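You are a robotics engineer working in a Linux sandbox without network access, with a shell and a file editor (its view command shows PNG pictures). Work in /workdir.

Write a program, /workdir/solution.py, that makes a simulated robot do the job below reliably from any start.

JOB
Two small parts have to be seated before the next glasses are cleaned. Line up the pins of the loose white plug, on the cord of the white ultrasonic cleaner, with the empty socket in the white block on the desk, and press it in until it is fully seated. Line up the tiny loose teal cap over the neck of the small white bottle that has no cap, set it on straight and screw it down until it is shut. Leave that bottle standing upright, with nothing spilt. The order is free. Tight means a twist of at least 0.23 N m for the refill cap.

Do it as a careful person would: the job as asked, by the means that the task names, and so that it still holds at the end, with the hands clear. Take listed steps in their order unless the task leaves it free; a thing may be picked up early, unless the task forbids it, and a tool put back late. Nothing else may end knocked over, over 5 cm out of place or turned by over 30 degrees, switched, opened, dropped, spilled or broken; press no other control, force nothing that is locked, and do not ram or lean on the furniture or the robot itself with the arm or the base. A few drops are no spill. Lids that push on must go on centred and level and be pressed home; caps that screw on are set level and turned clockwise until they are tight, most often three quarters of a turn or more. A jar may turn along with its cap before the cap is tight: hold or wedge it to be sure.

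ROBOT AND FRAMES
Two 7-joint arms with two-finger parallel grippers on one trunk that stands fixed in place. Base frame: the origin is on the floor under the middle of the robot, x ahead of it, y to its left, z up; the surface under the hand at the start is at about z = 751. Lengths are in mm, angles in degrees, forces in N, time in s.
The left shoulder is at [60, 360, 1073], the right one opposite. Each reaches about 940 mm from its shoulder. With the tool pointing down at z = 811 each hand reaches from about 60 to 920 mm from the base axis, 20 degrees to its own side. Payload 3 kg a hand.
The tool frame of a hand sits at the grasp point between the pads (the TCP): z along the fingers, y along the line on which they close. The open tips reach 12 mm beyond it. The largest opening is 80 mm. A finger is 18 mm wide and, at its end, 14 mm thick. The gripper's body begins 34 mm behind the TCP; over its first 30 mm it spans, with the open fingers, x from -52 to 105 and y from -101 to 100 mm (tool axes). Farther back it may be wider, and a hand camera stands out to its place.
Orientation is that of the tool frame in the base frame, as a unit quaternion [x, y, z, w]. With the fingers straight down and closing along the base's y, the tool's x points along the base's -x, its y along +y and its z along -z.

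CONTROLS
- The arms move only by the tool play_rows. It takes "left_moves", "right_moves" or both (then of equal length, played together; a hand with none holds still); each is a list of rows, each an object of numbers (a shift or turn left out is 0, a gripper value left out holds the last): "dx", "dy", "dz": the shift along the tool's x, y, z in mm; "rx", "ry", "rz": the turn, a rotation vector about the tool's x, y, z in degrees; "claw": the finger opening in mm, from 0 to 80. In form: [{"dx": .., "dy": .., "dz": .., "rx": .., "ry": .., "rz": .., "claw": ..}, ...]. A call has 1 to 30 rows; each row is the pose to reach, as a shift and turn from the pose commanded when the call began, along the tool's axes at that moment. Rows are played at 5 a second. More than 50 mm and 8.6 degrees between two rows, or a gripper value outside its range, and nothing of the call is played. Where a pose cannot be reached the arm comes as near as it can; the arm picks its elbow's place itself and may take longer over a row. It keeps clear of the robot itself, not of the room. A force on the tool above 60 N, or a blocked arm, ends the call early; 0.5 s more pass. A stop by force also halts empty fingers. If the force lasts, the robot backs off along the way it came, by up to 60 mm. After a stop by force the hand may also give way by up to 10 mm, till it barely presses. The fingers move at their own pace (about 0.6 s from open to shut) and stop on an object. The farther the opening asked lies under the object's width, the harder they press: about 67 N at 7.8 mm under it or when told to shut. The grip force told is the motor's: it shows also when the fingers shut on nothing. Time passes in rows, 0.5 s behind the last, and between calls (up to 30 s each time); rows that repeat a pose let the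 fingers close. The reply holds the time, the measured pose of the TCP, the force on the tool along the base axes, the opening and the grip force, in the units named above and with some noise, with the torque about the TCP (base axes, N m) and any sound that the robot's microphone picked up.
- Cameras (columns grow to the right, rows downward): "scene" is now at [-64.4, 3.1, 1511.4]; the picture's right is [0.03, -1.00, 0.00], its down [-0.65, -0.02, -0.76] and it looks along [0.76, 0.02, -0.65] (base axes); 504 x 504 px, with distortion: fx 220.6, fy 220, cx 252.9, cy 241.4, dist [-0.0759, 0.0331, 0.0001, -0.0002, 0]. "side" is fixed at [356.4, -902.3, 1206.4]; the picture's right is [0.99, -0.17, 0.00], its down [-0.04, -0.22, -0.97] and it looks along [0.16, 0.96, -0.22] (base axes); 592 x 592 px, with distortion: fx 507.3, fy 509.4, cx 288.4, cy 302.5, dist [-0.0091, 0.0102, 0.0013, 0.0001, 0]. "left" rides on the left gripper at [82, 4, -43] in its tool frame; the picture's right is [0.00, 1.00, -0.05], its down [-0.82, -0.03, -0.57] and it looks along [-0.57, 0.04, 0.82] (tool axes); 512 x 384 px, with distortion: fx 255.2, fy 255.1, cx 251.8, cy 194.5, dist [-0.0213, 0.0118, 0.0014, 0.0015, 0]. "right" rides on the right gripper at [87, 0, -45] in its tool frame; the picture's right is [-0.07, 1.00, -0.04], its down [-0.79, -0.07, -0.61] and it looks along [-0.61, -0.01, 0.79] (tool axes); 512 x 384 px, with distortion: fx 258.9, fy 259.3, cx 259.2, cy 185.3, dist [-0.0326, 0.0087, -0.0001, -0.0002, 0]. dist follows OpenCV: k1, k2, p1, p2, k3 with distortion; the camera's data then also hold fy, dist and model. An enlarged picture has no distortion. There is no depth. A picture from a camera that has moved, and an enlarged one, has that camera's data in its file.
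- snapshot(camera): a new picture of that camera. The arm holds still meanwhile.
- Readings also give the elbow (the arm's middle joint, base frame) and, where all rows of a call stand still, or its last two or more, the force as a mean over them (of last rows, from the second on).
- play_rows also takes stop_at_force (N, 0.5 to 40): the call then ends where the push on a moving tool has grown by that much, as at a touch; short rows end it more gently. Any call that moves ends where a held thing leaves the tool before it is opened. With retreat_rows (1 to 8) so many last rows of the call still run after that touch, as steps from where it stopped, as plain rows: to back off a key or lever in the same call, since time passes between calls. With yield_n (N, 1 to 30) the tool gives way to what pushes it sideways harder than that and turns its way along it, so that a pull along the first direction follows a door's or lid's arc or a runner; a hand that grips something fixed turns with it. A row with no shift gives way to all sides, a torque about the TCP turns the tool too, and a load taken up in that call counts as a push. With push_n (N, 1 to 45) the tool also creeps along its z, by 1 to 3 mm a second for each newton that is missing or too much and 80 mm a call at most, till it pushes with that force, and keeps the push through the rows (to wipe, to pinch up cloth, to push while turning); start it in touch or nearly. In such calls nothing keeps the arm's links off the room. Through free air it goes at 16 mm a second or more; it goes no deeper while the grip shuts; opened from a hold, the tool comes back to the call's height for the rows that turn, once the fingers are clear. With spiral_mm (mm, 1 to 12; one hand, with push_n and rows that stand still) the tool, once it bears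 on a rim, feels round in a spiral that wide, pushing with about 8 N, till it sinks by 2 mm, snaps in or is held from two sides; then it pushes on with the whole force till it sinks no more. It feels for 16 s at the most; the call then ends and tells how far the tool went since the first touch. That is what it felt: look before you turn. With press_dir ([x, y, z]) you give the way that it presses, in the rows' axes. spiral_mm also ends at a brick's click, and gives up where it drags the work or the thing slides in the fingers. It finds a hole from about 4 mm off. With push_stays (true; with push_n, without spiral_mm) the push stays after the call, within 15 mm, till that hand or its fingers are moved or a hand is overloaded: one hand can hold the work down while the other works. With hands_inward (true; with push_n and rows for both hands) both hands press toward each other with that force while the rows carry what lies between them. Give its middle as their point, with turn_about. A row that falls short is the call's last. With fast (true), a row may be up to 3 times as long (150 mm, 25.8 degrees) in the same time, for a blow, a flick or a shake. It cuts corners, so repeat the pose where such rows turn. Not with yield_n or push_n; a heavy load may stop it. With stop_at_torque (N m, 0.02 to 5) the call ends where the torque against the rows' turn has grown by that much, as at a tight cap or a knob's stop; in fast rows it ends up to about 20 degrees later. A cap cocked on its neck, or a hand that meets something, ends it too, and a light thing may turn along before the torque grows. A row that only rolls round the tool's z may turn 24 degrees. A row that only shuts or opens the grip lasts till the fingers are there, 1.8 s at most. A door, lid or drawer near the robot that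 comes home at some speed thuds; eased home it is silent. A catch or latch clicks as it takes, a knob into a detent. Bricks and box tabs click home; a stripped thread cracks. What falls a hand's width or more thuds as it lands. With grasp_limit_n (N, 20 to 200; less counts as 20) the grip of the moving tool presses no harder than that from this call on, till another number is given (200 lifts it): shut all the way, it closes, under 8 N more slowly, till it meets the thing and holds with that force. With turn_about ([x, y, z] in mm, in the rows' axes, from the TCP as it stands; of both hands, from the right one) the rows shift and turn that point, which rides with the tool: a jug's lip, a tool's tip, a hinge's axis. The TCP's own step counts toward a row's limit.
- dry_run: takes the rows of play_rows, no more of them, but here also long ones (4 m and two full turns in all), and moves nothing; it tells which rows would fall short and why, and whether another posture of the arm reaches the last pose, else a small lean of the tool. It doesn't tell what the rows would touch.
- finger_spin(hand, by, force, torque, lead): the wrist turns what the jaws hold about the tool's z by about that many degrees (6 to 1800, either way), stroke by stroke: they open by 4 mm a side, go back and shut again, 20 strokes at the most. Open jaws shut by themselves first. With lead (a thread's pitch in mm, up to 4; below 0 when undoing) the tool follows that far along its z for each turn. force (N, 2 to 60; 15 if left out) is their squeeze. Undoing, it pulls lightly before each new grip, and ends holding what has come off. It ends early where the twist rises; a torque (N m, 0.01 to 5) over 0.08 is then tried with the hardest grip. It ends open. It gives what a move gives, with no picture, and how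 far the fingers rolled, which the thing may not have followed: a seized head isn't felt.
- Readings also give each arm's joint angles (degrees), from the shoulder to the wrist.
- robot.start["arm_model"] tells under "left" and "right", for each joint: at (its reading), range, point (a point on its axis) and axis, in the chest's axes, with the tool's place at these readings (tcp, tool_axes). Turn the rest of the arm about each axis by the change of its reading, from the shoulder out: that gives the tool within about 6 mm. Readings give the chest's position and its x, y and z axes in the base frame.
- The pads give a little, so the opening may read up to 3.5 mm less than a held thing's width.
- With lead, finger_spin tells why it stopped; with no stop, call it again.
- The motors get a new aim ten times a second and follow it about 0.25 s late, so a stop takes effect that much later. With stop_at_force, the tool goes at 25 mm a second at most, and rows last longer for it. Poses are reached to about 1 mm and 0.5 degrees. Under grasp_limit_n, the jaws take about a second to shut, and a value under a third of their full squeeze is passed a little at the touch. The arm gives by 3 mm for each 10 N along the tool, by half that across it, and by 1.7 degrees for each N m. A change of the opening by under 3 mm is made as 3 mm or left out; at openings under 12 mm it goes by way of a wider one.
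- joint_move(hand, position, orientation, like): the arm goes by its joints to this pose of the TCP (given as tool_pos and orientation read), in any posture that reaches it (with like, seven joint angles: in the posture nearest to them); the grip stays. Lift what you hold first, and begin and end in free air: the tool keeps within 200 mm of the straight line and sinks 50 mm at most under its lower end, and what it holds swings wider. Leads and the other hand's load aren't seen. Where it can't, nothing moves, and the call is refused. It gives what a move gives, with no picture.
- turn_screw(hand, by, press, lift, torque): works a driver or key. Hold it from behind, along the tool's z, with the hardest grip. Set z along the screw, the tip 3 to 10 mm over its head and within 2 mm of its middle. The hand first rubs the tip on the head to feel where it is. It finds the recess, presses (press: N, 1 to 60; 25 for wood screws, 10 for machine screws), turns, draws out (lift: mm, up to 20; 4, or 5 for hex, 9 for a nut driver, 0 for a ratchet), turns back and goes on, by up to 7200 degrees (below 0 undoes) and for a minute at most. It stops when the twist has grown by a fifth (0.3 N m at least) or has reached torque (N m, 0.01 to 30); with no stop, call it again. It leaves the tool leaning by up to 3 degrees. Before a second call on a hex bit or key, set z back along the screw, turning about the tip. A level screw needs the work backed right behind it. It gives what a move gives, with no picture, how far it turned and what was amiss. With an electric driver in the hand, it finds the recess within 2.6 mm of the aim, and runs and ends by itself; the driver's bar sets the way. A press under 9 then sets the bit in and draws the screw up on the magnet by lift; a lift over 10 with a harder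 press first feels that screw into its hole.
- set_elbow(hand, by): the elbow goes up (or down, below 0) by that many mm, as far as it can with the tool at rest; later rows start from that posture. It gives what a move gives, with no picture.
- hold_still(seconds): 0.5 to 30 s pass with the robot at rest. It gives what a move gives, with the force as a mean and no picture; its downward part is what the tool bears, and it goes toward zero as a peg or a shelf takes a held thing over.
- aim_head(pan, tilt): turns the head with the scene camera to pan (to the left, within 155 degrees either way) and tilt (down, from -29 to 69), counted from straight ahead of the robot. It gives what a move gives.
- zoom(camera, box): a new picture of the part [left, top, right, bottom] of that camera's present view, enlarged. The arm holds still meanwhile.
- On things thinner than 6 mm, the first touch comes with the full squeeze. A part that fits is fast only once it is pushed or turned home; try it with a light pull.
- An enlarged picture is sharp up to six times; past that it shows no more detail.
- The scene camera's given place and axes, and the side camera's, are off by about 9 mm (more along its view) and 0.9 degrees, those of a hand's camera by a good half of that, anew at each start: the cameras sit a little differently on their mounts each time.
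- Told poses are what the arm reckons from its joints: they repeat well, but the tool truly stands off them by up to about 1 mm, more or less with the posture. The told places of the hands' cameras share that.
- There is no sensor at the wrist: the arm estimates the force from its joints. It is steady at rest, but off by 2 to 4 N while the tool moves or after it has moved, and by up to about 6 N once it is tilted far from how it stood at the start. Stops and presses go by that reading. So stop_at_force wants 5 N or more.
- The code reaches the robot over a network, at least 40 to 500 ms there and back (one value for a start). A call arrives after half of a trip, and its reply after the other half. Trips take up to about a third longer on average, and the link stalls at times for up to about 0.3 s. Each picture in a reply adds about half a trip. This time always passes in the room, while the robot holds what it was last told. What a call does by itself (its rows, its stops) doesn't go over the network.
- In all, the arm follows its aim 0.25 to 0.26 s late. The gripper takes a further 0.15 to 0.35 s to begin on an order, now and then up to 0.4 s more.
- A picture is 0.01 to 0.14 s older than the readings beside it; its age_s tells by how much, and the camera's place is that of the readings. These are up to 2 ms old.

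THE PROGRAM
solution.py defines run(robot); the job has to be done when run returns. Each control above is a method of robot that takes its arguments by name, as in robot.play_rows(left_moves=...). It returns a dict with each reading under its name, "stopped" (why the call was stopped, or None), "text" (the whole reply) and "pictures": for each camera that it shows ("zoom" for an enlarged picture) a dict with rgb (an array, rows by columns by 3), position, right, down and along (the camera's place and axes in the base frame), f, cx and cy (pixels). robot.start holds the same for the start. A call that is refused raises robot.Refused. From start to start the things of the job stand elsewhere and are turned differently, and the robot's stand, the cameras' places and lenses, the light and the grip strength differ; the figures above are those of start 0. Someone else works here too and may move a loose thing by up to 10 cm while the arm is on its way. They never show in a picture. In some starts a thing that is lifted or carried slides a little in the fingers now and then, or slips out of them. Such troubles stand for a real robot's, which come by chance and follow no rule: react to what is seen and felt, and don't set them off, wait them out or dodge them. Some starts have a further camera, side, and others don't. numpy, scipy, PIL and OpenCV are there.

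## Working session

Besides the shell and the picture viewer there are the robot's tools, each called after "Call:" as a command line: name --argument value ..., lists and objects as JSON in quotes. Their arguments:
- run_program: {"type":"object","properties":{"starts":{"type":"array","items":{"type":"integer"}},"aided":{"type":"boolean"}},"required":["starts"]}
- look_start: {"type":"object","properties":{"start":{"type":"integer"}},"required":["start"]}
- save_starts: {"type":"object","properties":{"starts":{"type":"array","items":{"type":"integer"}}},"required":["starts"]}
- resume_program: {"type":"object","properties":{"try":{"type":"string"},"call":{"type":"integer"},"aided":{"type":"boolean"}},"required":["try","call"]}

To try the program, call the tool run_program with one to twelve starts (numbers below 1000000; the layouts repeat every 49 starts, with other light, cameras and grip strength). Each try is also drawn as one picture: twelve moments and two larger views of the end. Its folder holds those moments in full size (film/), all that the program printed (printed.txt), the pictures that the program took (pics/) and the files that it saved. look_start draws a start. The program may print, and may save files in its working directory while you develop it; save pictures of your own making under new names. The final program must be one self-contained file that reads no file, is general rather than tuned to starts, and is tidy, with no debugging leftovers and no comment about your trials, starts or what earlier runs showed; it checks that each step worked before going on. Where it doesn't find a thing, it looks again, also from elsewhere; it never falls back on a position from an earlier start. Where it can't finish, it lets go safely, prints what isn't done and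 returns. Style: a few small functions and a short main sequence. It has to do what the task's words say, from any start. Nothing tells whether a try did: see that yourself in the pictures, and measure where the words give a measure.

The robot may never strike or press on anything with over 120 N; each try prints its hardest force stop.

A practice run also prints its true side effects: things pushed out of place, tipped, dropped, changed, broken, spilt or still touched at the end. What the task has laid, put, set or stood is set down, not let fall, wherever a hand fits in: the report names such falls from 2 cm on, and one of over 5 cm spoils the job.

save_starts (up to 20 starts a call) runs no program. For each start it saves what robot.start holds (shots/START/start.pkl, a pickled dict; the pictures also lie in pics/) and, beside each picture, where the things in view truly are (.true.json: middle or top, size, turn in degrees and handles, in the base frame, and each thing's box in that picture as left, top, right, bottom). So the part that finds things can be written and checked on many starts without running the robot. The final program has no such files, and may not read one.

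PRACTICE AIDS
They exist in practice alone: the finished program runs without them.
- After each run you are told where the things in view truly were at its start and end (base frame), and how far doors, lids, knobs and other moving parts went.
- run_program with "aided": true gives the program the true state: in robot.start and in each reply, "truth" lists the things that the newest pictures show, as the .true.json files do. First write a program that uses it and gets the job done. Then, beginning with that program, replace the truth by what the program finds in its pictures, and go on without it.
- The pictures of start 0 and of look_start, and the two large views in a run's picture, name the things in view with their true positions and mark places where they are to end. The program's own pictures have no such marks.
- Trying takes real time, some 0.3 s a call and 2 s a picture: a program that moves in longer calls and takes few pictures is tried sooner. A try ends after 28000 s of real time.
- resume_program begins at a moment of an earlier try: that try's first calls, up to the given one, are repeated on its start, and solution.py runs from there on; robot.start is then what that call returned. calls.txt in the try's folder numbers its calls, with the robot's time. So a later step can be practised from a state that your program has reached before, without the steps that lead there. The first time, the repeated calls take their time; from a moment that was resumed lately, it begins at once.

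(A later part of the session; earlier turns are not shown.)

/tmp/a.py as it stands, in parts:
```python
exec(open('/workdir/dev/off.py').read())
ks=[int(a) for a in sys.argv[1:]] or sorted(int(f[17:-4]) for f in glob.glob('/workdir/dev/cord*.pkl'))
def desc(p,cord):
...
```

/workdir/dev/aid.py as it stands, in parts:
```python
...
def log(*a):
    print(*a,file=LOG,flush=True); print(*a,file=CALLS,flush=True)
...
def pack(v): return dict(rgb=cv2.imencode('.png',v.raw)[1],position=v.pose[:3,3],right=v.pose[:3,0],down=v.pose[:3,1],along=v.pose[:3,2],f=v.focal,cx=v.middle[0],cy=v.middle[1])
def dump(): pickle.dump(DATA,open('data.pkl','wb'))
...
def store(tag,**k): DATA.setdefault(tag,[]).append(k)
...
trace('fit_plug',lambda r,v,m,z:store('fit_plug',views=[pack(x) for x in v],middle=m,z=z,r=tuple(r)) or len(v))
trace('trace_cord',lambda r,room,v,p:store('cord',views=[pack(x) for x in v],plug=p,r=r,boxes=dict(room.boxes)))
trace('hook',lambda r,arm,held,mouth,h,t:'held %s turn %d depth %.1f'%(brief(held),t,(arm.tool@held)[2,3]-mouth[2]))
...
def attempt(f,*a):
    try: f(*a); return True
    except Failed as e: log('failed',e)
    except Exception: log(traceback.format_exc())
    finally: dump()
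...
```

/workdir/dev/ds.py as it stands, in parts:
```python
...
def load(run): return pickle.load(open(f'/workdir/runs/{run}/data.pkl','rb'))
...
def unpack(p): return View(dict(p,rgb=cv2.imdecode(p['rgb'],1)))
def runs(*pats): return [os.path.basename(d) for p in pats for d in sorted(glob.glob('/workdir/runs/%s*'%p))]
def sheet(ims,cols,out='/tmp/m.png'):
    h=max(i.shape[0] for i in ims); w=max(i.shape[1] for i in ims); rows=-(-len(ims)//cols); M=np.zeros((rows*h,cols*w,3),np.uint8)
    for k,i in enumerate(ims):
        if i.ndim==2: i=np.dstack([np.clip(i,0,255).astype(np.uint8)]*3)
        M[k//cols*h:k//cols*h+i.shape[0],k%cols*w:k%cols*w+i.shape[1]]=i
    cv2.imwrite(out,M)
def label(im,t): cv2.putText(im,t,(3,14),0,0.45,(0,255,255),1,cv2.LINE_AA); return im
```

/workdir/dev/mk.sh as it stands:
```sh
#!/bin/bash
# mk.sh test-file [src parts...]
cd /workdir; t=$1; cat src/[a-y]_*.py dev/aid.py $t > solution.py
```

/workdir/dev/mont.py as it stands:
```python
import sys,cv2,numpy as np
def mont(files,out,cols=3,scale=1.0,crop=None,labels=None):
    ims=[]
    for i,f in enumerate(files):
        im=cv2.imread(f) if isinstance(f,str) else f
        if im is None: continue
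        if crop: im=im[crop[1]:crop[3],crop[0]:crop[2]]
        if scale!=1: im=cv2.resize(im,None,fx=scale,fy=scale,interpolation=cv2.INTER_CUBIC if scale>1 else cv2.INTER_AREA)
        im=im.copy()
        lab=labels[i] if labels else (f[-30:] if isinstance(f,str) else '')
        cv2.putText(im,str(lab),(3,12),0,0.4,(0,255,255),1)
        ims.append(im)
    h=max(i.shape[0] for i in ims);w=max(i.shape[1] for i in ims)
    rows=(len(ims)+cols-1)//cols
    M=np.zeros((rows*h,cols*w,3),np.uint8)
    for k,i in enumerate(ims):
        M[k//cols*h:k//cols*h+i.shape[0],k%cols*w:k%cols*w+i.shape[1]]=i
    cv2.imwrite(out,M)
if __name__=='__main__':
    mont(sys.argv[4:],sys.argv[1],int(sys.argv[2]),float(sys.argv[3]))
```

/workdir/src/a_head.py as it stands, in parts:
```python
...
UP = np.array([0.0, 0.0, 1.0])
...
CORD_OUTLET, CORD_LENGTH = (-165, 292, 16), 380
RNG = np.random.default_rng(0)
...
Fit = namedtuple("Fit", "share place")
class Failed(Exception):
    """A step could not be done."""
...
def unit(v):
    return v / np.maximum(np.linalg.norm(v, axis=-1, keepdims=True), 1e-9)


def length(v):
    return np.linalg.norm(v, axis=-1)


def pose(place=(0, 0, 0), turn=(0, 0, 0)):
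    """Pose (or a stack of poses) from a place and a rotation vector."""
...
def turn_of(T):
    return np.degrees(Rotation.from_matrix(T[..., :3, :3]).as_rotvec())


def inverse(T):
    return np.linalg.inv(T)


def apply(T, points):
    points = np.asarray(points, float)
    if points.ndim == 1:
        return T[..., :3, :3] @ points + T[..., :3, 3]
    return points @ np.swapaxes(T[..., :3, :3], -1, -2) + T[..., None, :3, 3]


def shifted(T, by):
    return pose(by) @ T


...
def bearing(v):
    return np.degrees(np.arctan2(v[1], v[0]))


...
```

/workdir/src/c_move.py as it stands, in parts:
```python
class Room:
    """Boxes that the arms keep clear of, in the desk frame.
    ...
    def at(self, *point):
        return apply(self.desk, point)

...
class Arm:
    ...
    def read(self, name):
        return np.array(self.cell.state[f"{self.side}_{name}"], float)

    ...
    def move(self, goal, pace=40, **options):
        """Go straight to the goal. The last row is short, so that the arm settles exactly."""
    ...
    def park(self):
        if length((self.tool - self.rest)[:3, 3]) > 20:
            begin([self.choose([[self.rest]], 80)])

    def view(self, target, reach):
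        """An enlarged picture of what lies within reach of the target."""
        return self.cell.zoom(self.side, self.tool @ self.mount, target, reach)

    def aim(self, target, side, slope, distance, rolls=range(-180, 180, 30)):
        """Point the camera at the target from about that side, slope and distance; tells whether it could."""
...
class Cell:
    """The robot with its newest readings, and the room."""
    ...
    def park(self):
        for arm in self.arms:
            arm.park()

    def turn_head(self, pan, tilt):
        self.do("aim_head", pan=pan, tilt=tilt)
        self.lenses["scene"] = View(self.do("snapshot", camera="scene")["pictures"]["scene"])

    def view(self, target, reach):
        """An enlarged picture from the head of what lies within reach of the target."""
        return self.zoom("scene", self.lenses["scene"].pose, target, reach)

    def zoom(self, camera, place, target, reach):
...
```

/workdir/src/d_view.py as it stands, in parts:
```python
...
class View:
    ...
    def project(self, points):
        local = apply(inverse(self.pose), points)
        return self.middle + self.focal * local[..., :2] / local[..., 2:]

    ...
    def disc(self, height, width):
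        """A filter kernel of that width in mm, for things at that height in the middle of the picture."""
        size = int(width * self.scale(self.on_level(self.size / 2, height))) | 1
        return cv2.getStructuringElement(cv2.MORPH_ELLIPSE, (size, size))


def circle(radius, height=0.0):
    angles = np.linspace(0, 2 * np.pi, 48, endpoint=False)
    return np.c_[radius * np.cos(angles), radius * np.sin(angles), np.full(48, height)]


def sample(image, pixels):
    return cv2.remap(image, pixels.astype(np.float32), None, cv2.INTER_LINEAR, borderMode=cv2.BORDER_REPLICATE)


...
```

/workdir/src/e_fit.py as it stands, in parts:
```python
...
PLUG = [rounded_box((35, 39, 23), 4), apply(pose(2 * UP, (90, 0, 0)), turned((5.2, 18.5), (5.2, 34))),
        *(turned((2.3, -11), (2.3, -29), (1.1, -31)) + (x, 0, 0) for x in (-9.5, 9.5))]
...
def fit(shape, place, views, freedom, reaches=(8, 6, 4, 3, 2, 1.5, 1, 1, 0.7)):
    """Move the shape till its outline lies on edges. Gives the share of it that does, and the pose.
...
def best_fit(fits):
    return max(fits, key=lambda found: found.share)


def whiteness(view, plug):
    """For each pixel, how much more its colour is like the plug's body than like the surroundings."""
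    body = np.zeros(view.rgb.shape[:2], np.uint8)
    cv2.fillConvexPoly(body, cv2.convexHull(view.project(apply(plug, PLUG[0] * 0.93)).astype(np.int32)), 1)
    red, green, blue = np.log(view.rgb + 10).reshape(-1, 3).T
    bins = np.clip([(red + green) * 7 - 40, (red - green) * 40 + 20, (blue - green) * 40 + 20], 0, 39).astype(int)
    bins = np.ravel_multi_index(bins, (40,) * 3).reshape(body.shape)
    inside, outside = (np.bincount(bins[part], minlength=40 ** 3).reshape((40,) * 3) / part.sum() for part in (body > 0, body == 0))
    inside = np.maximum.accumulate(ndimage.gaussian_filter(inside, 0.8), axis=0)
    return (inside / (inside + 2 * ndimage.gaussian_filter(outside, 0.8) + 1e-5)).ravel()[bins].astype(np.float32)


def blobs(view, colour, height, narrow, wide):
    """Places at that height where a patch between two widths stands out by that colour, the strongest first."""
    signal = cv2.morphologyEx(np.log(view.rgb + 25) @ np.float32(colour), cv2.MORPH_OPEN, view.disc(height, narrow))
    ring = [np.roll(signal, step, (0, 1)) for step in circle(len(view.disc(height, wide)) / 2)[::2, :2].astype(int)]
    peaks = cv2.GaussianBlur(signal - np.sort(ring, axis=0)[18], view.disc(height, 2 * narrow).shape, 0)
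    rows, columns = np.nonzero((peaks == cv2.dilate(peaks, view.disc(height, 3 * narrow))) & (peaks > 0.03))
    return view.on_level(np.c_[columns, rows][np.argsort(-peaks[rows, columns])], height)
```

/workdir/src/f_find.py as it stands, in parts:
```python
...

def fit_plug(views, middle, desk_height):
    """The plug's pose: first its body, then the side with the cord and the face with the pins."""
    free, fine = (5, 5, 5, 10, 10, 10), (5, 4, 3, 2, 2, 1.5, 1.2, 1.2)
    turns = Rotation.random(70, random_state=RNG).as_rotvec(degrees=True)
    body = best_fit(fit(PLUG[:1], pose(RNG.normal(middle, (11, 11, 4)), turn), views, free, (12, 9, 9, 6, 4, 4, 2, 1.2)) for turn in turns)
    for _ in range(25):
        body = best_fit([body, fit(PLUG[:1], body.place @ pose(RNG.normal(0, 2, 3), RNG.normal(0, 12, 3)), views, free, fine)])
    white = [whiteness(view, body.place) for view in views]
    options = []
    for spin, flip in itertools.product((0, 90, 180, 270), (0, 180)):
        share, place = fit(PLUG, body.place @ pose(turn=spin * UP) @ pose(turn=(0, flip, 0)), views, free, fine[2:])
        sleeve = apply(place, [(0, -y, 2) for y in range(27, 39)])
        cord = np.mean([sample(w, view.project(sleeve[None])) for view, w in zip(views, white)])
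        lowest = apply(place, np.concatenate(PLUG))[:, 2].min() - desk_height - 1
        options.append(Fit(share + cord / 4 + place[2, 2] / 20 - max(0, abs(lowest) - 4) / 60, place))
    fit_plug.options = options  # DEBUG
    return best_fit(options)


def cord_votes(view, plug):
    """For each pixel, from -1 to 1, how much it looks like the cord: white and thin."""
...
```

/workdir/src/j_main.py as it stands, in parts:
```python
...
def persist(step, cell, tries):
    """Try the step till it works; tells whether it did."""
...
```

View /tmp/m.png

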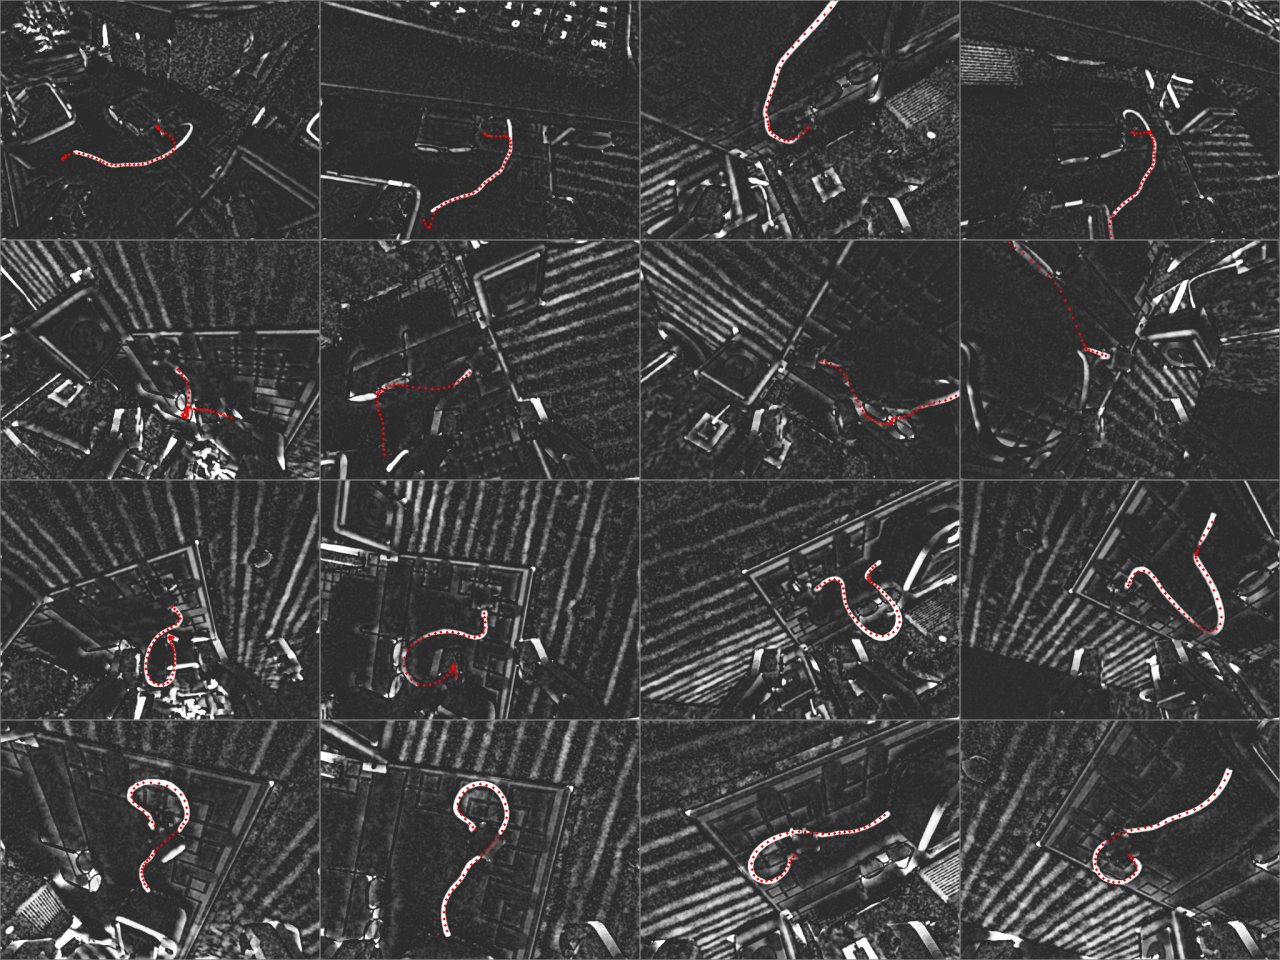

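```bash
cd /workdir && python - <<'E'
p='src/f_find.py'; s=open(p).read()
old=s[s.index('def fit_plug'):]
new='''def cord_votes(view, height):
    """For each pixel, from -1 to 1, how much it looks like the cord: a light, thin line that is not the mat's print."""
    signal = np.log(view.rgb + 0.4 * view.rgb.mean()) @ np.float32((0.55, 1, -0.55))
    vote = np.tanh(cv2.morphologyEx(signal, cv2.MORPH_TOPHAT, view.disc(height, 16)) / 0.12 - 0.8)
    vote[[0, -1]] = vote[:, [0, -1]] = 0
    return vote


def trace_cord(room, views, cords, end=None):
    """The cord's course on from one of the given first steps, by a beam search in steps of 10 mm."""
    votes, scores = [cord_votes(view, room.desk[2, 3] + 50) for view in views], np.zeros(len(cords))
    for left in range(CORD_LENGTH - 10, -1, -10):
        parents = RNG.integers(len(cords), size=30000)
        last = unit(cords[parents, -1] - cords[parents, -2])
        ahead = unit(RNG.normal(last, 0.3))
        points = cords[parents, -1:] + ahead[:, None] * [[3.3], [6.7], [10]]
        tips, height = points[:, -1], points[:, -1, 2] - room.desk[2, 3]
        seen = np.mean([sample(vote, view.project(points)) for vote, view in zip(votes, views)], (0, 2))
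        scores = scores[parents] + 4 * seen - 3 * length(ahead - last) ** 2 - np.maximum(-height, height / 300)
        if end is not None:
            scores -= np.maximum(0, length(tips - end) - left) / 5
        order = np.argsort(-scores)
        keep = order[np.sort(np.unique(tips[order] // 4 @ (1, 1e3, 1e6), return_index=True)[1])[:800]]
        cords, scores = np.concatenate([cords[parents[keep]], tips[keep, None]], 1), scores[keep]
    trace_cord.score = scores[0]  # DEBUG
    return ndimage.gaussian_filter1d(ndimage.zoom(cords[0], (3, 1), order=1), 3, axis=0, mode="nearest")


def fit_plug(views, middle, desk_height):
    """The plug's pose: first its body, then the side with the cord and the face with the pins."""
    free, fine = (5, 5, 5, 10, 10, 10), (5, 4, 3, 2, 2, 1.5, 1.2, 1.2)
    guesses = pose(RNG.normal(middle, (13, 13, 5), (80, 3)), Rotation.random(80, random_state=RNG).as_rotvec(degrees=True))
    body = best_fit(fit(PLUG[:1], guess, views, free, (12, 9, 9, 6, 4, 4, 2, 1.2)) for guess in guesses)
    for _ in range(25):
        body = best_fit([body, fit(PLUG[:1], body.place @ pose(RNG.normal(0, 2, 3), RNG.normal(0, 12, 3)), views, free, fine)])
    votes, options = [cord_votes(view, middle[2]) for view in views], []
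    for spin, flip in itertools.product((0, 90, 180, 270), (0, 180)):
        share, place = fit(PLUG, body.place @ pose(turn=spin * UP) @ pose(turn=(0, flip, 0)), views, free, fine[2:])
        sleeve = apply(place, [(0, -y, 2) for y in range(27, 42)])
        cord = np.mean([sample(vote, view.project(sleeve[None])) for vote, view in zip(votes, views)])
        lowest = apply(place, np.concatenate(PLUG))[:, 2].min() - desk_height - 1
        options.append(Fit(share + cord / 4 + place[2, 2] / 20 - max(0, abs(lowest) - 4) / 60, place))
    fit_plug.options = options  # DEBUG
    return best_fit(options)


def find_plug(cell):
    """The pose of the loose plug and the course of its cord. The cord leads to the plug."""
    arm, room = cell.right, cell.room
    cell.park()
    middle, swing = room.at(-130, 150, 40), RNG.normal(0, 40 * cell.variety)
    near, wide = [], [cell.view(middle, 240)]
    wide += [arm.view(middle, 220) for side in (135, 240) if arm.aim(middle, side + swing, 40, 430)]
    outlets = RNG.normal(room.at(*CORD_OUTLET), (20, 20, 3), (5000, 1, 3))
    cord = trace_cord(room, wide, outlets + np.outer((1, 0), (-3, 9, 0)))
    place = np.r_[(cord[-1] + 15 * unit(cord[-1] - cord[-8]))[:2], room.desk[2, 3] + 27]
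    for side, slope in ((250, 45), (190, 75), (185, 40), (125, 50)):
        if arm.aim(place, side + swing, slope, 300):
            near.append(arm.view(place, 65))
            wide.append(arm.view(cord.mean(0), 200))
    if len(near) > 1:
        share, plug = fit_plug(near, place, room.desk[2, 3])
        if share > 0.8:
            return plug, trace_cord(room, wide, apply(plug, [(0, -24, 2), (0, -34, 2)])[None], cord[0])
    raise Failed("the plug was not found")


'''
s=s.replace(old,new); open(p,'w').write(s)
p='src/e_fit.py'; s=open(p).read()
s=s.replace(s[s.index('def whiteness'):s.index('def blobs')],''); open(p,'w').write(s)
p='dev/aid.py'; s=open(p).read()
s=s.replace("lambda r,room,v,p:store('cord',views=[pack(x) for x in v],plug=p,r=r,boxes=dict(room.boxes)))","lambda r,room,v,p,end=None:store('cord' if end is not None else 'cord0',views=[pack(x) for x in v],plug=DATA['fit_plug'][-1]['r'][1] if end is not None else None,r=r,boxes=dict(room.boxes),score=trace_cord.score))")
open(p,'w').write(s)
E
cat > /tmp/c.py <<'E'
exec(open('/workdir/dev/ds.py').read())
for r in runs(*sys.argv[1:]):
    D=load(r)
    for f in [f for f in D['fit_plug'] if f['r'][0]>0.6][:2]:
        t=time.time(); near=[unpack(v) for v in f['views']]; F=fit_plug(near,f['r'][1][:3,3]+(10,10,0),f['z']); o=sorted(round(o.share,2) for o in fit_plug.options)
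        print(r,'%.2f'%f['r'][0],[float(x) for x in o[::-1][:3]],'%.0f deg'%length(turn_of(inverse(F.place)@f['r'][1])),'%.0fs'%(time.time()-t),flush=True)
E
python /tmp/c.py 037_start0 037_start1 037_start2 036 > /tmp/o1 & python /tmp/c.py 037_start3 029 > /tmp/o2; wait; cat /tmp/o1 /tmp/o2
```

```text
037_start0 0.99 [1.04, 0.68, 0.59] 8 deg 4s
037_start0 0.65 [0.46, 0.45, 0.41] 134 deg 4s
037_start1 1.05 [0.54, 0.48, 0.46] 174 deg 4s
037_start1 1.05 [0.56, 0.51, 0.48] 175 deg 4s
037_start13 1.18 [1.21, 0.9, 0.71] 0 deg 4s
037_start13 1.19 [1.03, 0.74, 0.69] 0 deg 4s
037_start20 1.20 [1.22, 0.78, 0.69] 0 deg 4s
037_start28 1.12 [1.18, 0.84, 0.65] 0 deg 3s
037_start28 1.22 [1.17, 0.94, 0.83] 5 deg 3s
036_start0 1.12 [1.06, 0.68, 0.61] 0 deg 3s
036_start0 1.13 [1.09, 0.89, 0.84] 0 deg 3s
036_start3 1.20 [0.62, 0.56, 0.55] 47 deg 4s
036_start3 1.18 [1.06, 0.74, 0.73] 0 deg 4s
036_start38 1.18 [1.06, 0.78, 0.74] 0 deg 4s
036_start4 1.09 [1.11, 0.86, 0.72] 0 deg 4s
036_start4 1.22 [1.11, 0.83, 0.73] 0 deg 3s
037_start32 1.20 [1.19, 0.84, 0.8] 0 deg 4s
037_start32 1.09 [1.12, 0.86, 0.78] 2 deg 3s
037_start33 1.07 [1.1, 0.61, 0.58] 0 deg 3s
037_start33 1.12 [1.12, 0.73, 0.55] 0 deg 3s
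037_start37 1.18 [1.21, 0.92, 0.66] 0 deg 3s
037_start37 0.65 [0.36, 0.35, 0.34] 92 deg 3s
029_start106 1.01 [0.95, 0.72, 0.64] 15 deg 3s
029_start107 1.22 [1.23, 0.94, 0.81] 2 deg 4s
029_start121 1.12 [1.16, 0.8, 0.66] 2 deg 4s
029_start131 1.21 [0.98, 0.78, 0.48] 55 deg 3s
029_start132 1.13 [1.03, 0.77, 0.59] 18 deg 4s
029_start133 1.05 [1.08, 0.69, 0.57] 4 deg 4s
029_start134 1.05 [1.15, 0.89, 0.71] 11 deg 4s
029_start138 1.23 [1.2, 0.75, 0.59] 3 deg 5s
029_start140 1.12 [1.17, 0.71, 0.67] 5 deg 5s
029_start143 1.14 [0.89, 0.75, 0.57] 3 deg 4s
029_start144 1.24 [1.01, 0.75, 0.67] 3 deg 4s
029_start99 0.96 [0.9, 0.75, 0.54] 9 deg 4s
```

```bash
cd /workdir && cat > dev/t5.py <<'E'
def run(robot):
    cell=Cell(robot)
    attempt(lambda: persist(survey,cell,2) and persist(find_bottle,cell,1) and find_plug(cell))
    attempt(cell.park)
    for a in cell.arms: a.move(shifted(a.rest,(-50,0,100))@pose(turn=(0,25,0)))
    cell.turn_head(120,0)
E
dev/mk.sh dev/t5.py
```

```text
(no output)
```

Call:
run_program --starts '[17,18,22,27,29,39,41,43,44,47,48,50]' --aided true

```text
start 17: the program ran to its end; ended at 124 s after 95 calls; force stops 0; side effects: none; picture: runs/040_start17/film.png
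truly, at the start (base frame, mm): ultrasonic cleaner plug middle [700.0, 9.0, 763.0], turned 101.0 degrees; socket middle [919.0, -172.0, 820.0], turned -91.0 degrees; refill bottle middle [505.0, 48.0, 792.0], turned 152.0 degrees; refill cap middle [536.0, -66.0, 748.0], turned -110.0 degrees; cleaner start button middle [676.0, 166.0, 824.0], slid to -0.0 (shut 0.0, open 2.0); cleaner lid middle [738.0, 226.0, 834.0], turned to -0.0 degrees (shut 0.0, open 98.0); ultrasonic cleaner cord middle [760.0, -5.0, 772.0]
truly, at the end (base frame, mm): ultrasonic cleaner plug middle [700.0, 9.0, 763.0], turned 101.0 degrees; socket middle [919.0, -172.0, 820.0], turned -91.0 degrees; refill bottle middle [505.0, 48.0, 792.0], turned 152.0 degrees
truly, parts that move: cleaner start button slides from 0 (shut) to 2 (open) mm: -0 at the start, -0 to -0 on the way, -0 at the end; cleaner lid turns from 0 (shut) to 98 (open) degrees: -0 at the start, -0 to -0 on the way, -0 at the end; reading glasses left temple turns from 84 (shut) to 0 (open) degrees: 0 at the start, 0 to 0 on the way, 0 at the end; desk lamp switch slides from 0 (shut) to 2 (open) mm: -0 at the start, -0 to -0 on the way, -0 at the end; reading glasses right temple turns from 88 (shut) to 0 (open) degrees: 0 at the start, 0 to 0 on the way, 0 at the end; computer power button slides from 0 (shut) to 2 (open) mm: -0 at the start, -0 to -0 on the way, -0 at the end

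start 18: the program ran to its end; ended at 136 s after 100 calls; force stops 0; side effects: none; picture: runs/040_start18/film.png
truly, at the start (base frame, mm): ultrasonic cleaner plug middle [631.0, 20.0, 764.0], turned -33.0 degrees; socket middle [796.0, -62.0, 822.0], turned -87.0 degrees; refill bottle middle [342.0, 104.0, 794.0], turned -75.0 degrees; keyboard middle [779.0, 270.0, 1032.0], turned -81.0 degrees; cleaner lid middle [587.0, 322.0, 836.0], turned to -0.0 degrees (shut 0.0, open 98.0); cleaner start button middle [529.0, 258.0, 826.0], slid to -0.0 (shut 0.0, open 2.0); ultrasonic cleaner middle [576.0, 321.0, 785.0], turned -87.0 degrees; refill cap middle [507.0, 623.0, 843.0], turned -91.0 degrees; reading glasses middle [730.0, 231.0, 765.0], turned -79.0 degrees; lens brush middle [605.0, 539.0, 750.0], turned 15.0 degrees; monitor screen middle [863.0, 659.0, 1250.0], turned to -0.0 degrees (shut 0.0, open 15.0); reading glasses right temple middle [799.0, 308.0, 764.0], turned to 0.0 degrees (shut 88.0, open 0.0)
truly, at the end (base frame, mm): ultrasonic cleaner plug middle [631.0, 20.0, 764.0], turned -33.0 degrees; socket middle [796.0, -62.0, 822.0], turned -87.0 degrees; refill bottle middle [342.0, 104.0, 794.0], turned -75.0 degrees
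truly, parts that move: cleaner lid turns from 0 (shut) to 98 (open) degrees: -0 at the start, -0 to -0 on the way, -0 at the end; cleaner start button slides from 0 (shut) to 2 (open) mm: -0 at the start, -0 to -0 on the way, -0 at the end; monitor screen turns from 0 (shut) to 15 (open) degrees: -0 at the start, -0 to -0 on the way, -0 at the end; reading glasses right temple turns from 88 (shut) to 0 (open) degrees: 0 at the start, 0 to 0 on the way, 0 at the end; reading glasses left temple turns from 84 (shut) to 0 (open) degrees: 0 at the start, 0 to 0 on the way, 0 at the end; desk lamp switch slides from 0 (shut) to 2 (open) mm: -0 at the start, -0 to -0 on the way, -0 at the end; top pedestal drawer slides from 0 (shut) to 455 (open) mm: 0 at the start, 0 to 0 on the way, 0 at the end

start 22: the program ran to its end; ended at 156 s after 101 calls; force stops 0; side effects: none; picture: runs/040_start22/film.png
truly, at the start (base frame, mm): ultrasonic cleaner plug middle [604.0, 28.0, 775.0], turned 158.0 degrees; socket middle [775.0, -187.0, 834.0], turned -95.0 degrees; refill bottle middle [328.0, 119.0, 806.0], turned -169.0 degrees; cleaner start button middle [558.0, 169.0, 838.0], slid to -0.0 (shut 0.0, open 2.0); cleaner lid middle [625.0, 223.0, 847.0], turned to -0.0 degrees (shut 0.0, open 98.0); ultrasonic cleaner middle [614.0, 224.0, 796.0], turned -95.0 degrees; keyboard middle [817.0, 144.0, 1042.0], turned -96.0 degrees; refill cap middle [572.0, 523.0, 855.0], turned -88.0 degrees; empty refill bottle middle [572.0, 523.0, 807.0], turned -88.0 degrees; ultrasonic cleaner cord middle [664.0, 58.0, 784.0]
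truly, at the end (base frame, mm): ultrasonic cleaner plug middle [604.0, 28.0, 775.0], turned 158.0 degrees; socket middle [775.0, -187.0, 834.0], turned -95.0 degrees; refill bottle middle [328.0, 119.0, 806.0], turned -169.0 degrees
truly, parts that move: cleaner start button slides from 0 (shut) to 2 (open) mm: -0 at the start, -0 to -0 on the way, -0 at the end; cleaner lid turns from 0 (shut) to 98 (open) degrees: -0 at the start, -0 to -0 on the way, -0 at the end; reading glasses left temple turns from 84 (shut) to 0 (open) degrees: 0 at the start, 0 to 0 on the way, 0 at the end; reading glasses right temple turns from 88 (shut) to 0 (open) degrees: 0 at the start, 0 to 0 on the way, 0 at the end; desk lamp switch slides from 0 (shut) to 2 (open) mm: -0 at the start, -0 to -0 on the way, -0 at the end; computer power button slides from 0 (shut) to 2 (open) mm: -0 at the start, -0 to -0 on the way, -0 at the end

start 27: the program ran to its end; ended at 176 s after 116 calls; force stops 0; side effects: none; picture: runs/040_start27/film.png
truly, at the start (base frame, mm): ultrasonic cleaner plug middle [609.0, 58.0, 778.0], turned 125.0 degrees; socket middle [830.0, -150.0, 836.0], turned -90.0 degrees; refill bottle middle [475.0, 198.0, 807.0], turned 124.0 degrees; cleaner start button middle [584.0, 186.0, 839.0], slid to -0.0 (shut 0.0, open 2.0); cleaner lid middle [646.0, 246.0, 849.0], turned to -0.0 degrees (shut 0.0, open 98.0); ultrasonic cleaner middle [635.0, 246.0, 798.0], turned -90.0 degrees; keyboard middle [825.0, 175.0, 1044.0], turned -88.0 degrees; refill cap middle [596.0, 541.0, 856.0], turned -127.0 degrees; refill cap middle [441.0, -39.0, 763.0], turned -96.0 degrees; empty refill bottle middle [596.0, 541.0, 809.0], turned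 -127.0 degrees; ultrasonic cleaner cord middle [675.0, 55.0, 797.0]; lens brush middle [677.0, 484.0, 764.0], turned -3.0 degrees; reading glasses middle [779.0, 146.0, 779.0], turned -82.0 degrees
truly, at the end (base frame, mm): ultrasonic cleaner plug middle [609.0, 58.0, 778.0], turned 125.0 degrees; socket middle [830.0, -150.0, 836.0], turned -90.0 degrees; refill bottle middle [475.0, 198.0, 807.0], turned 124.0 degrees
truly, parts that move: cleaner start button slides from 0 (shut) to 2 (open) mm: -0 at the start, -0 to -0 on the way, -0 at the end; cleaner lid turns from 0 (shut) to 98 (open) degrees: -0 at the start, -0 to -0 on the way, -0 at the end; reading glasses left temple turns from 84 (shut) to 0 (open) degrees: 0 at the start, 0 to 0 on the way, 0 at the end; reading glasses right temple turns from 88 (shut) to 0 (open) degrees: 0 at the start, 0 to 0 on the way, 0 at the end; desk lamp switch slides from 0 (shut) to 2 (open) mm: -0 at the start, -0 to -0 on the way, -0 at the end; computer power button slides from 0 (shut) to 2 (open) mm: -0 at the start, -0 to -0 on the way, -0 at the end

start 29: the program ran to its end; ended at 143 s after 104 calls; force stops 0; side effects: none; picture: runs/040_start29/film.png
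truly, at the start (base frame, mm): ultrasonic cleaner plug middle [559.0, -14.0, 772.0], turned 135.0 degrees; socket middle [817.0, -124.0, 829.0], turned -91.0 degrees; refill bottle middle [427.0, 160.0, 801.0], turned 101.0 degrees; cleaner lid middle [638.0, 275.0, 842.0], turned to -0.0 degrees (shut 0.0, open 98.0); keyboard middle [816.0, 201.0, 1037.0], turned -89.0 degrees; cleaner start button middle [576.0, 216.0, 833.0], slid to -0.0 (shut 0.0, open 2.0); refill cap middle [574.0, 569.0, 850.0], turned -147.0 degrees; ultrasonic cleaner middle [628.0, 275.0, 791.0], turned -91.0 degrees; empty refill bottle middle [574.0, 569.0, 802.0], turned -147.0 degrees; lens brush middle [732.0, 463.0, 757.0], turned -57.0 degrees; computer power button middle [947.0, 331.0, 895.0], slid to -0.0 (shut 0.0, open 2.0); reading glasses middle [774.0, 173.0, 771.0], turned -83.0 degrees; measuring jug middle [426.0, 627.0, 821.0], turned -36.0 degrees; monitor screen middle [939.0, 590.0, 1256.0], turned to -0.0 degrees (shut 0.0, open 15.0)
truly, at the end (base frame, mm): ultrasonic cleaner plug middle [559.0, -14.0, 772.0], turned 135.0 degrees; socket middle [817.0, -124.0, 829.0], turned -91.0 degrees; refill bottle middle [427.0, 160.0, 801.0], turned 101.0 degrees
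truly, parts that move: cleaner lid turns from 0 (shut) to 98 (open) degrees: -0 at the start, -0 to -0 on the way, -0 at the end; cleaner start button slides from 0 (shut) to 2 (open) mm: -0 at the start, -0 to -0 on the way, -0 at the end; computer power button slides from 0 (shut) to 2 (open) mm: -0 at the start, -0 to -0 on the way, -0 at the end; monitor screen turns from 0 (shut) to 15 (open) degrees: -0 at the start, -0 to -0 on the way, -0 at the end; reading glasses left temple turns from 84 (shut) to 0 (open) degrees: 0 at the start, 0 to 0 on the way, 0 at the end; reading glasses right temple turns from 88 (shut) to 0 (open) degrees: 0 at the start, 0 to 0 on the way, 0 at the end; desk lamp switch slides from 0 (shut) to 2 (open) mm: -0 at the start, -0 to -0 on the way, -0 at the end

start 39: the program ran to its end; ended at 167 s after 95 calls; force stops 0; side effects: none; picture: runs/040_start39/film.png
truly, at the start (base frame, mm): ultrasonic cleaner plug middle [779.0, -44.0, 769.0], turned -145.0 degrees; socket middle [968.0, -255.0, 831.0], turned -94.0 degrees; refill bottle middle [471.0, 142.0, 803.0], turned -128.0 degrees; cleaner start button middle [747.0, 98.0, 835.0], slid to -0.0 (shut 0.0, open 2.0); cleaner lid middle [812.0, 153.0, 844.0], turned to -0.0 degrees (shut 0.0, open 98.0); ultrasonic cleaner middle [801.0, 153.0, 794.0], turned -94.0 degrees; refill cap middle [772.0, 469.0, 852.0], turned -113.0 degrees; keyboard middle [986.0, 69.0, 1040.0], turned -92.0 degrees; measuring jug middle [652.0, 497.0, 824.0], turned -75.0 degrees; empty refill bottle middle [772.0, 469.0, 805.0], turned -113.0 degrees; refill cap middle [588.0, -105.0, 759.0], turned -75.0 degrees
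truly, at the end (base frame, mm): ultrasonic cleaner plug middle [779.0, -44.0, 769.0], turned -145.0 degrees; socket middle [968.0, -255.0, 831.0], turned -94.0 degrees; refill bottle middle [471.0, 142.0, 803.0], turned -128.0 degrees
truly, parts that move: cleaner start button slides from 0 (shut) to 2 (open) mm: -0 at the start, -0 to -0 on the way, -0 at the end; cleaner lid turns from 0 (shut) to 98 (open) degrees: -0 at the start, -0 to -0 on the way, -0 at the end; reading glasses left temple turns from 84 (shut) to 0 (open) degrees: 0 at the start, 0 to 0 on the way, 0 at the end; desk lamp switch slides from 0 (shut) to 2 (open) mm: -0 at the start, -0 to -0 on the way, -0 at the end; reading glasses right temple turns from 88 (shut) to 0 (open) degrees: 0 at the start, 0 to 0 on the way, 0 at the end

start 41: the program ran to its end; ended at 133 s after 100 calls; force stops 0; side effects: none; picture: runs/040_start41/film.png
truly, at the start (base frame, mm): ultrasonic cleaner plug middle [609.0, 96.0, 779.0], turned 47.0 degrees; socket middle [862.0, -67.0, 836.0], turned -87.0 degrees; refill bottle middle [417.0, 281.0, 808.0], turned 127.0 degrees; cleaner start button middle [596.0, 254.0, 840.0], slid to -0.0 (shut 0.0, open 2.0); cleaner lid middle [654.0, 317.0, 850.0], turned to -0.0 degrees (shut 0.0, open 98.0); ultrasonic cleaner middle [643.0, 317.0, 799.0], turned -87.0 degrees; keyboard middle [837.0, 257.0, 1045.0], turned -85.0 degrees; refill cap middle [578.0, 613.0, 857.0], turned -141.0 degrees; empty refill bottle middle [578.0, 613.0, 810.0], turned -141.0 degrees; lens brush middle [698.0, 485.0, 764.0], turned -51.0 degrees; refill cap middle [476.0, 40.0, 764.0], turned -44.0 degrees
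truly, at the end (base frame, mm): ultrasonic cleaner plug middle [609.0, 96.0, 779.0], turned 47.0 degrees; socket middle [862.0, -67.0, 836.0], turned -87.0 degrees; refill bottle middle [417.0, 281.0, 808.0], turned 127.0 degrees
truly, parts that move: cleaner start button slides from 0 (shut) to 2 (open) mm: -0 at the start, -0 to -0 on the way, -0 at the end; cleaner lid turns from 0 (shut) to 98 (open) degrees: -0 at the start, -0 to -0 on the way, -0 at the end; reading glasses left temple turns from 84 (shut) to 0 (open) degrees: 0 at the start, 0 to 0 on the way, 0 at the end; desk lamp switch slides from 0 (shut) to 2 (open) mm: -0 at the start, -0 to -0 on the way, -0 at the end; reading glasses right temple turns from 88 (shut) to 0 (open) degrees: 0 at the start, 0 to 0 on the way, 0 at the end; top pedestal drawer slides from 0 (shut) to 455 (open) mm: 0 at the start, 0 to 0 on the way, 0 at the end; computer power button slides from 0 (shut) to 2 (open) mm: -0 at the start, -0 to -0 on the way, -0 at the end

start 43: the program ran to its end; ended at 133 s after 94 calls; force stops 0; side effects: none; picture: runs/040_start43/film.png
truly, at the start (base frame, mm): ultrasonic cleaner plug middle [621.0, -76.0, 780.0], turned -66.0 degrees; socket middle [841.0, -188.0, 837.0], turned -96.0 degrees; refill bottle middle [349.0, -60.0, 809.0], turned 92.0 degrees; cleaner start button middle [627.0, 169.0, 841.0], slid to -0.0 (shut 0.0, open 2.0); cleaner lid middle [694.0, 223.0, 850.0], turned to -0.0 degrees (shut 0.0, open 98.0); keyboard middle [865.0, 136.0, 1047.0], turned -94.0 degrees; ultrasonic cleaner middle [683.0, 224.0, 800.0], turned -96.0 degrees; ultrasonic cleaner cord middle [652.0, -31.0, 785.0]; reading glasses middle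 [814.0, 111.0, 782.0], turned -88.0 degrees; lens brush middle [744.0, 379.0, 765.0], turned -52.0 degrees; refill cap middle [655.0, 532.0, 858.0], turned -94.0 degrees; refill cap middle [470.0, -45.0, 764.0], turned -80.0 degrees
truly, at the end (base frame, mm): ultrasonic cleaner plug middle [621.0, -76.0, 780.0], turned -66.0 degrees; socket middle [841.0, -188.0, 837.0], turned -96.0 degrees; refill bottle middle [349.0, -60.0, 809.0], turned 92.0 degrees
truly, parts that move: cleaner start button slides from 0 (shut) to 2 (open) mm: -0 at the start, -0 to -0 on the way, -0 at the end; cleaner lid turns from 0 (shut) to 98 (open) degrees: -0 at the start, -0 to -0 on the way, -0 at the end; reading glasses left temple turns from 84 (shut) to 0 (open) degrees: 0 at the start, 0 to 0 on the way, 0 at the end; reading glasses right temple turns from 88 (shut) to 0 (open) degrees: 0 at the start, 0 to 0 on the way, 0 at the end; desk lamp switch slides from 0 (shut) to 2 (open) mm: -0 at the start, -0 to -0 on the way, -0 at the end

start 44: the program ran to its end; ended at 157 s after 116 calls; force stops 0; side effects: none; picture: runs/040_start44/film.png
truly, at the start (base frame, mm): ultrasonic cleaner plug middle [759.0, 28.0, 777.0], turned -170.0 degrees; socket middle [785.0, -112.0, 835.0], turned -92.0 degrees; refill bottle middle [436.0, 122.0, 807.0], turned -174.0 degrees; keyboard middle [808.0, 237.0, 1044.0], turned -92.0 degrees; cleaner lid middle [613.0, 289.0, 848.0], turned to -0.0 degrees (shut 0.0, open 98.0); monitor power button middle [897.0, 384.0, 1130.0], slid to -0.0 (shut 0.0, open 2.0); cleaner start button middle [549.0, 231.0, 839.0], slid to -0.0 (shut 0.0, open 2.0); ultrasonic cleaner cord middle [666.0,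 83.0, 815.0]; refill cap middle [398.0, 18.0, 762.0], turned -70.0 degrees; ultrasonic cleaner middle [602.0, 290.0, 797.0], turned -92.0 degrees
truly, at the end (base frame, mm): ultrasonic cleaner plug middle [759.0, 28.0, 777.0], turned -170.0 degrees; socket middle [785.0, -112.0, 835.0], turned -92.0 degrees; refill bottle middle [436.0, 122.0, 807.0], turned -174.0 degrees
truly, parts that move: cleaner lid turns from 0 (shut) to 98 (open) degrees: -0 at the start, -0 to -0 on the way, -0 at the end; monitor power button slides from 0 (shut) to 2 (open) mm: -0 at the start, -0 to -0 on the way, -0 at the end; cleaner start button slides from 0 (shut) to 2 (open) mm: -0 at the start, -0 to -0 on the way, -0 at the end; reading glasses left temple turns from 84 (shut) to 0 (open) degrees: 0 at the start, 0 to 0 on the way, 0 at the end; reading glasses right temple turns from 88 (shut) to 0 (open) degrees: 0 at the start, 0 to 0 on the way, 0 at the end; desk lamp switch slides from 0 (shut) to 2 (open) mm: -0 at the start, -0 to -0 on the way, -0 at the end; top pedestal drawer slides from 0 (shut) to 455 (open) mm: 0 at the start, 0 to 0 on the way, 0 at the end; computer power button slides from 0 (shut) to 2 (open) mm: -0 at the start, -0 to -0 on the way, -0 at the end

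start 47: the program ran to its end; ended at 143 s after 102 calls; force stops 0; side effects: none; picture: runs/040_start47/film.png
truly, at the start (base frame, mm): ultrasonic cleaner plug middle [570.0, 15.0, 770.0], turned 94.0 degrees; socket middle [830.0, -181.0, 827.0], turned -94.0 degrees; refill bottle middle [328.0, 5.0, 799.0], turned 136.0 degrees; keyboard middle [849.0, 181.0, 1035.0], turned -99.0 degrees; cleaner lid middle [672.0, 226.0, 840.0], turned to -0.0 degrees (shut 0.0, open 98.0); cleaner start button middle [607.0, 170.0, 831.0], slid to -0.0 (shut 0.0, open 2.0); ultrasonic cleaner middle [661.0, 227.0, 789.0], turned -94.0 degrees; reading glasses middle [798.0, 117.0, 771.0], turned -86.0 degrees; ultrasonic cleaner cord middle [658.0, 9.0, 777.0]; computer power button middle [983.0, 266.0, 893.0], slid to -0.0 (shut 0.0, open 2.0); refill cap middle [620.0, 521.0, 847.0], turned -131.0 degrees; reading glasses right temple middle [882.0, 189.0, 770.0], turned to 0.0 degrees (shut 88.0, open 0.0); lens brush middle [788.0, 404.0, 754.0], turned -30.0 degrees; refill cap middle [458.0, -33.0, 754.0], turned -142.0 degrees; reading glasses left temple middle [891.0, 58.0, 770.0], turned to 0.0 degrees (shut 84.0, open 0.0); empty refill bottle middle [620.0, 521.0, 800.0], turned -131.0 degrees
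truly, at the end (base frame, mm): ultrasonic cleaner plug middle [570.0, 15.0, 770.0], turned 94.0 degrees; socket middle [830.0, -181.0, 827.0], turned -94.0 degrees; refill bottle middle [328.0, 5.0, 799.0], turned 136.0 degrees
truly, parts that move: cleaner lid turns from 0 (shut) to 98 (open) degrees: -0 at the start, -0 to -0 on the way, -0 at the end; cleaner start button slides from 0 (shut) to 2 (open) mm: -0 at the start, -0 to -0 on the way, -0 at the end; computer power button slides from 0 (shut) to 2 (open) mm: -0 at the start, -0 to -0 on the way, -0 at the end; reading glasses right temple turns from 88 (shut) to 0 (open) degrees: 0 at the start, 0 to 0 on the way, 0 at the end; reading glasses left temple turns from 84 (shut) to 0 (open) degrees: 0 at the start, 0 to 0 on the way, 0 at the end; desk lamp switch slides from 0 (shut) to 2 (open) mm: -0 at the start, -0 to -0 on the way, -0 at the end

start 48: the program ran to its end; ended at 134 s after 105 calls; force stops 0; side effects: none; picture: runs/040_start48/film.png
truly, at the start (base frame, mm): ultrasonic cleaner plug middle [703.0, 66.0, 771.0], turned 84.0 degrees; socket middle [958.0, -91.0, 828.0], turned -86.0 degrees; refill bottle middle [603.0, 181.0, 800.0], turned -45.0 degrees; cleaner start button middle [685.0, 223.0, 832.0], slid to -0.0 (shut 0.0, open 2.0); cleaner lid middle [741.0, 288.0, 841.0], turned to -0.0 degrees (shut 0.0, open 98.0); ultrasonic cleaner middle [730.0, 287.0, 790.0], turned -86.0 degrees; keyboard middle [925.0, 232.0, 1037.0], turned -84.0 degrees; refill cap middle [642.0, 577.0, 849.0], turned -44.0 degrees
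truly, at the end (base frame, mm): ultrasonic cleaner plug middle [703.0, 66.0, 771.0], turned 84.0 degrees; socket middle [958.0, -91.0, 828.0], turned -86.0 degrees; refill bottle middle [603.0, 181.0, 800.0], turned -45.0 degrees
truly, parts that move: cleaner start button slides from 0 (shut) to 2 (open) mm: -0 at the start, -0 to -0 on the way, -0 at the end; cleaner lid turns from 0 (shut) to 98 (open) degrees: -0 at the start, -0 to -0 on the way, -0 at the end; reading glasses left temple turns from 84 (shut) to 0 (open) degrees: 0 at the start, 0 to 0 on the way, 0 at the end; desk lamp switch slides from 0 (shut) to 2 (open) mm: -0 at the start, -0 to -0 on the way, -0 at the end; reading glasses right temple turns from 88 (shut) to 0 (open) degrees: 0 at the start, 0 to 0 on the way, 0 at the end

start 50: the program ran to its end; ended at 135 s after 95 calls; force stops 0; side effects: none; picture: runs/040_start50/film.png
truly, at the start (base frame, mm): ultrasonic cleaner plug middle [862.0, -34.0, 765.0], turned 84.0 degrees; socket middle [861.0, -240.0, 824.0], turned -88.0 degrees; refill bottle middle [355.0, 170.0, 796.0], turned 70.0 degrees; refill cap middle [577.0, 440.0, 845.0], turned -120.0 degrees; cleaner lid middle [662.0, 148.0, 838.0], turned to -0.0 degrees (shut 0.0, open 98.0); cleaner start button middle [603.0, 86.0, 828.0], slid to -0.0 (shut 0.0, open 2.0); empty refill bottle middle [577.0, 440.0, 798.0], turned -120.0 degrees; keyboard middle [891.0, 73.0, 1033.0], turned -102.0 degrees; refill cap middle [465.0, -137.0, 752.0], turned -48.0 degrees; ultrasonic cleaner middle [651.0, 148.0, 787.0], turned -88.0 degrees; monitor screen middle [947.0, 479.0, 1252.0], turned to -0.0 degrees (shut 0.0, open 15.0)
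truly, at the end (base frame, mm): ultrasonic cleaner plug middle [862.0, -34.0, 765.0], turned 84.0 degrees; socket middle [861.0, -240.0, 824.0], turned -88.0 degrees; refill bottle middle [355.0, 170.0, 796.0], turned 70.0 degrees
truly, parts that move: cleaner lid turns from 0 (shut) to 98 (open) degrees: -0 at the start, -0 to -0 on the way, -0 at the end; cleaner start button slides from 0 (shut) to 2 (open) mm: -0 at the start, -0 to -0 on the way, -0 at the end; monitor screen turns from 0 (shut) to 15 (open) degrees: -0 at the start, -0 to -0 on the way, -0 at the end; reading glasses left temple turns from 84 (shut) to 0 (open) degrees: 0 at the start, 0 to 0 on the way, 0 at the end; reading glasses right temple turns from 88 (shut) to 0 (open) degrees: 0 at the start, 0 to 0 on the way, 0 at the end; desk lamp switch slides from 0 (shut) to 2 (open) mm: -0 at the start, -0 to -0 on the way, -0 at the end; top pedestal drawer slides from 0 (shut) to 455 (open) mm: 0 at the start, 0 to 0 on the way, 0 at the end
```

```bash
cd /workdir && cat > dev/cords.py <<'E'
# cords.py RUN...: refresh cord pkls from runs, check against truth
exec(open('/workdir/dev/ds.py').read())
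for r in runs(*sys.argv[1:]):
    D=load(r); k=int(r.split('start')[1])%49
    t=D.get('truth',{}).get('ultrasonic cleaner plug',[None])[0]
    if 'cord' not in D: print(r,'NO CORD',[round(e['score']) for e in D.get('cord0',[])],[f['r'][0] for f in D.get('fit_plug',[])]); continue
    e=D['cord'][0]; P=e['plug']; f=[f for f in D['fit_plug'] if f['r'][0]>0.8][0]
    pickle.dump((inverse(D['desk'])@P,apply(inverse(D['desk']),e['r'])),open(f'/workdir/dev/cord{k}.pkl','wb'))
    if 'cord0' in D: print(r,'s0 %.0f s %.0f fit %.2f'%(D['cord0'][0]['score'],e['score'],f['r'][0]),'guess',(f['middle']-P[:3,3]).round(),t and ('err',(apply(P,-9.5*UP)-t['centre']).round().tolist(),round((bearing(P[:3,0])-t['yaw']+180)%360-180)),'outlet',apply(inverse(D['desk']),D['cord0'][0]['r'][0]).round())
E
python dev/cords.py 040 037_start2 037_start32 037_start37
cat > dev/plot.py <<'E'
exec(open('/workdir/dev/ds.py').read())
ims=[]
for k in [int(a) for a in sys.argv[1:]] or sorted(int(f[17:-4]) for f in glob.glob('/workdir/dev/cord[0-9]*.pkl')):
    P,c=pickle.load(open(f'/workdir/dev/cord{k}.pkl','rb')); im=np.full((230,170,3),40,np.uint8); im[-1]=im[:,-1]=128
    px=lambda p:np.c_[(320-p[:,1])/2,(110-p[:,0])/2].astype(np.int32)
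    for n in ('cleaner','block','glasses','shelf'): cv2.rectangle(im,*map(tuple,px(np.array(Room().boxes[n]))),(90,90,90))
    for part in PLUG[::-1]: cv2.fillConvexPoly(im,cv2.convexHull(px(apply(P,part))),(255,255,255))
    for i in np.argsort(c[:,2]): cv2.circle(im,tuple(px(c)[i]),2,cv2.applyColorMap(np.uint8([[min(255,max(0,c[i,2]*2+15))]]),cv2.COLORMAP_JET)[0,0].tolist(),-1)
    ims.append(label(im,str(k)))
sheet(ims,8)
E
python dev/plot.py; sed -i 's/cord\*.pkl/cord[0-9]*.pkl/' /tmp/a.py
```

```text
040_start17 s0 132 s 126 fit 1.21 guess [24. -6. -2.] ('err', [-0.0, 0.0, -2.0], 0) outlet [-168.  293.   19.]
040_start18 s0 132 s 126 fit 1.19 guess [-14. -10.  -4.] ('err', [0.0, -0.0, 0.0], 0) outlet [-148.  275.   11.]
040_start22 s0 123 s 115 fit 1.07 guess [ 4. 16. -4.] ('err', [-1.0, 0.0, 1.0], 0) outlet [-158.  288.   15.]
040_start27 NO CORD [134] [np.float64(0.2875247057893456)]
040_start29 NO CORD [128] [np.float64(0.03754839470345206)]
040_start39 s0 122 s 116 fit 1.17 guess [-2. 12.  3.] ('err', [-1.0, -0.0, -0.0], 0) outlet [-160.  288.   17.]
040_start41 NO CORD [128] [np.float64(0.17434825744362803)]
040_start43 s0 124 s 119 fit 1.20 guess [-13.  -6.  -5.] ('err', [0.0, -0.0, 1.0], 0) outlet [-160.  292.   14.]
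040_start44 s0 123 s 111 fit 1.15 guess [19. 21. -3.] ('err', [1.0, 0.0, -1.0], 0) outlet [-155.  285.   14.]
040_start47 NO CORD [118] [np.float64(0.29661603849144147)]
040_start48 s0 133 s 128 fit 1.14 guess [12. -1. -5.] ('err', [1.0, 2.0, -2.0], 1) outlet [-154.  283.   14.]
040_start50 s0 126 s 118 fit 0.88 guess [ 10. -15.  -1.] ('err', [0.0, -0.0, -0.0], 0) outlet [-163.  295.   19.]
```

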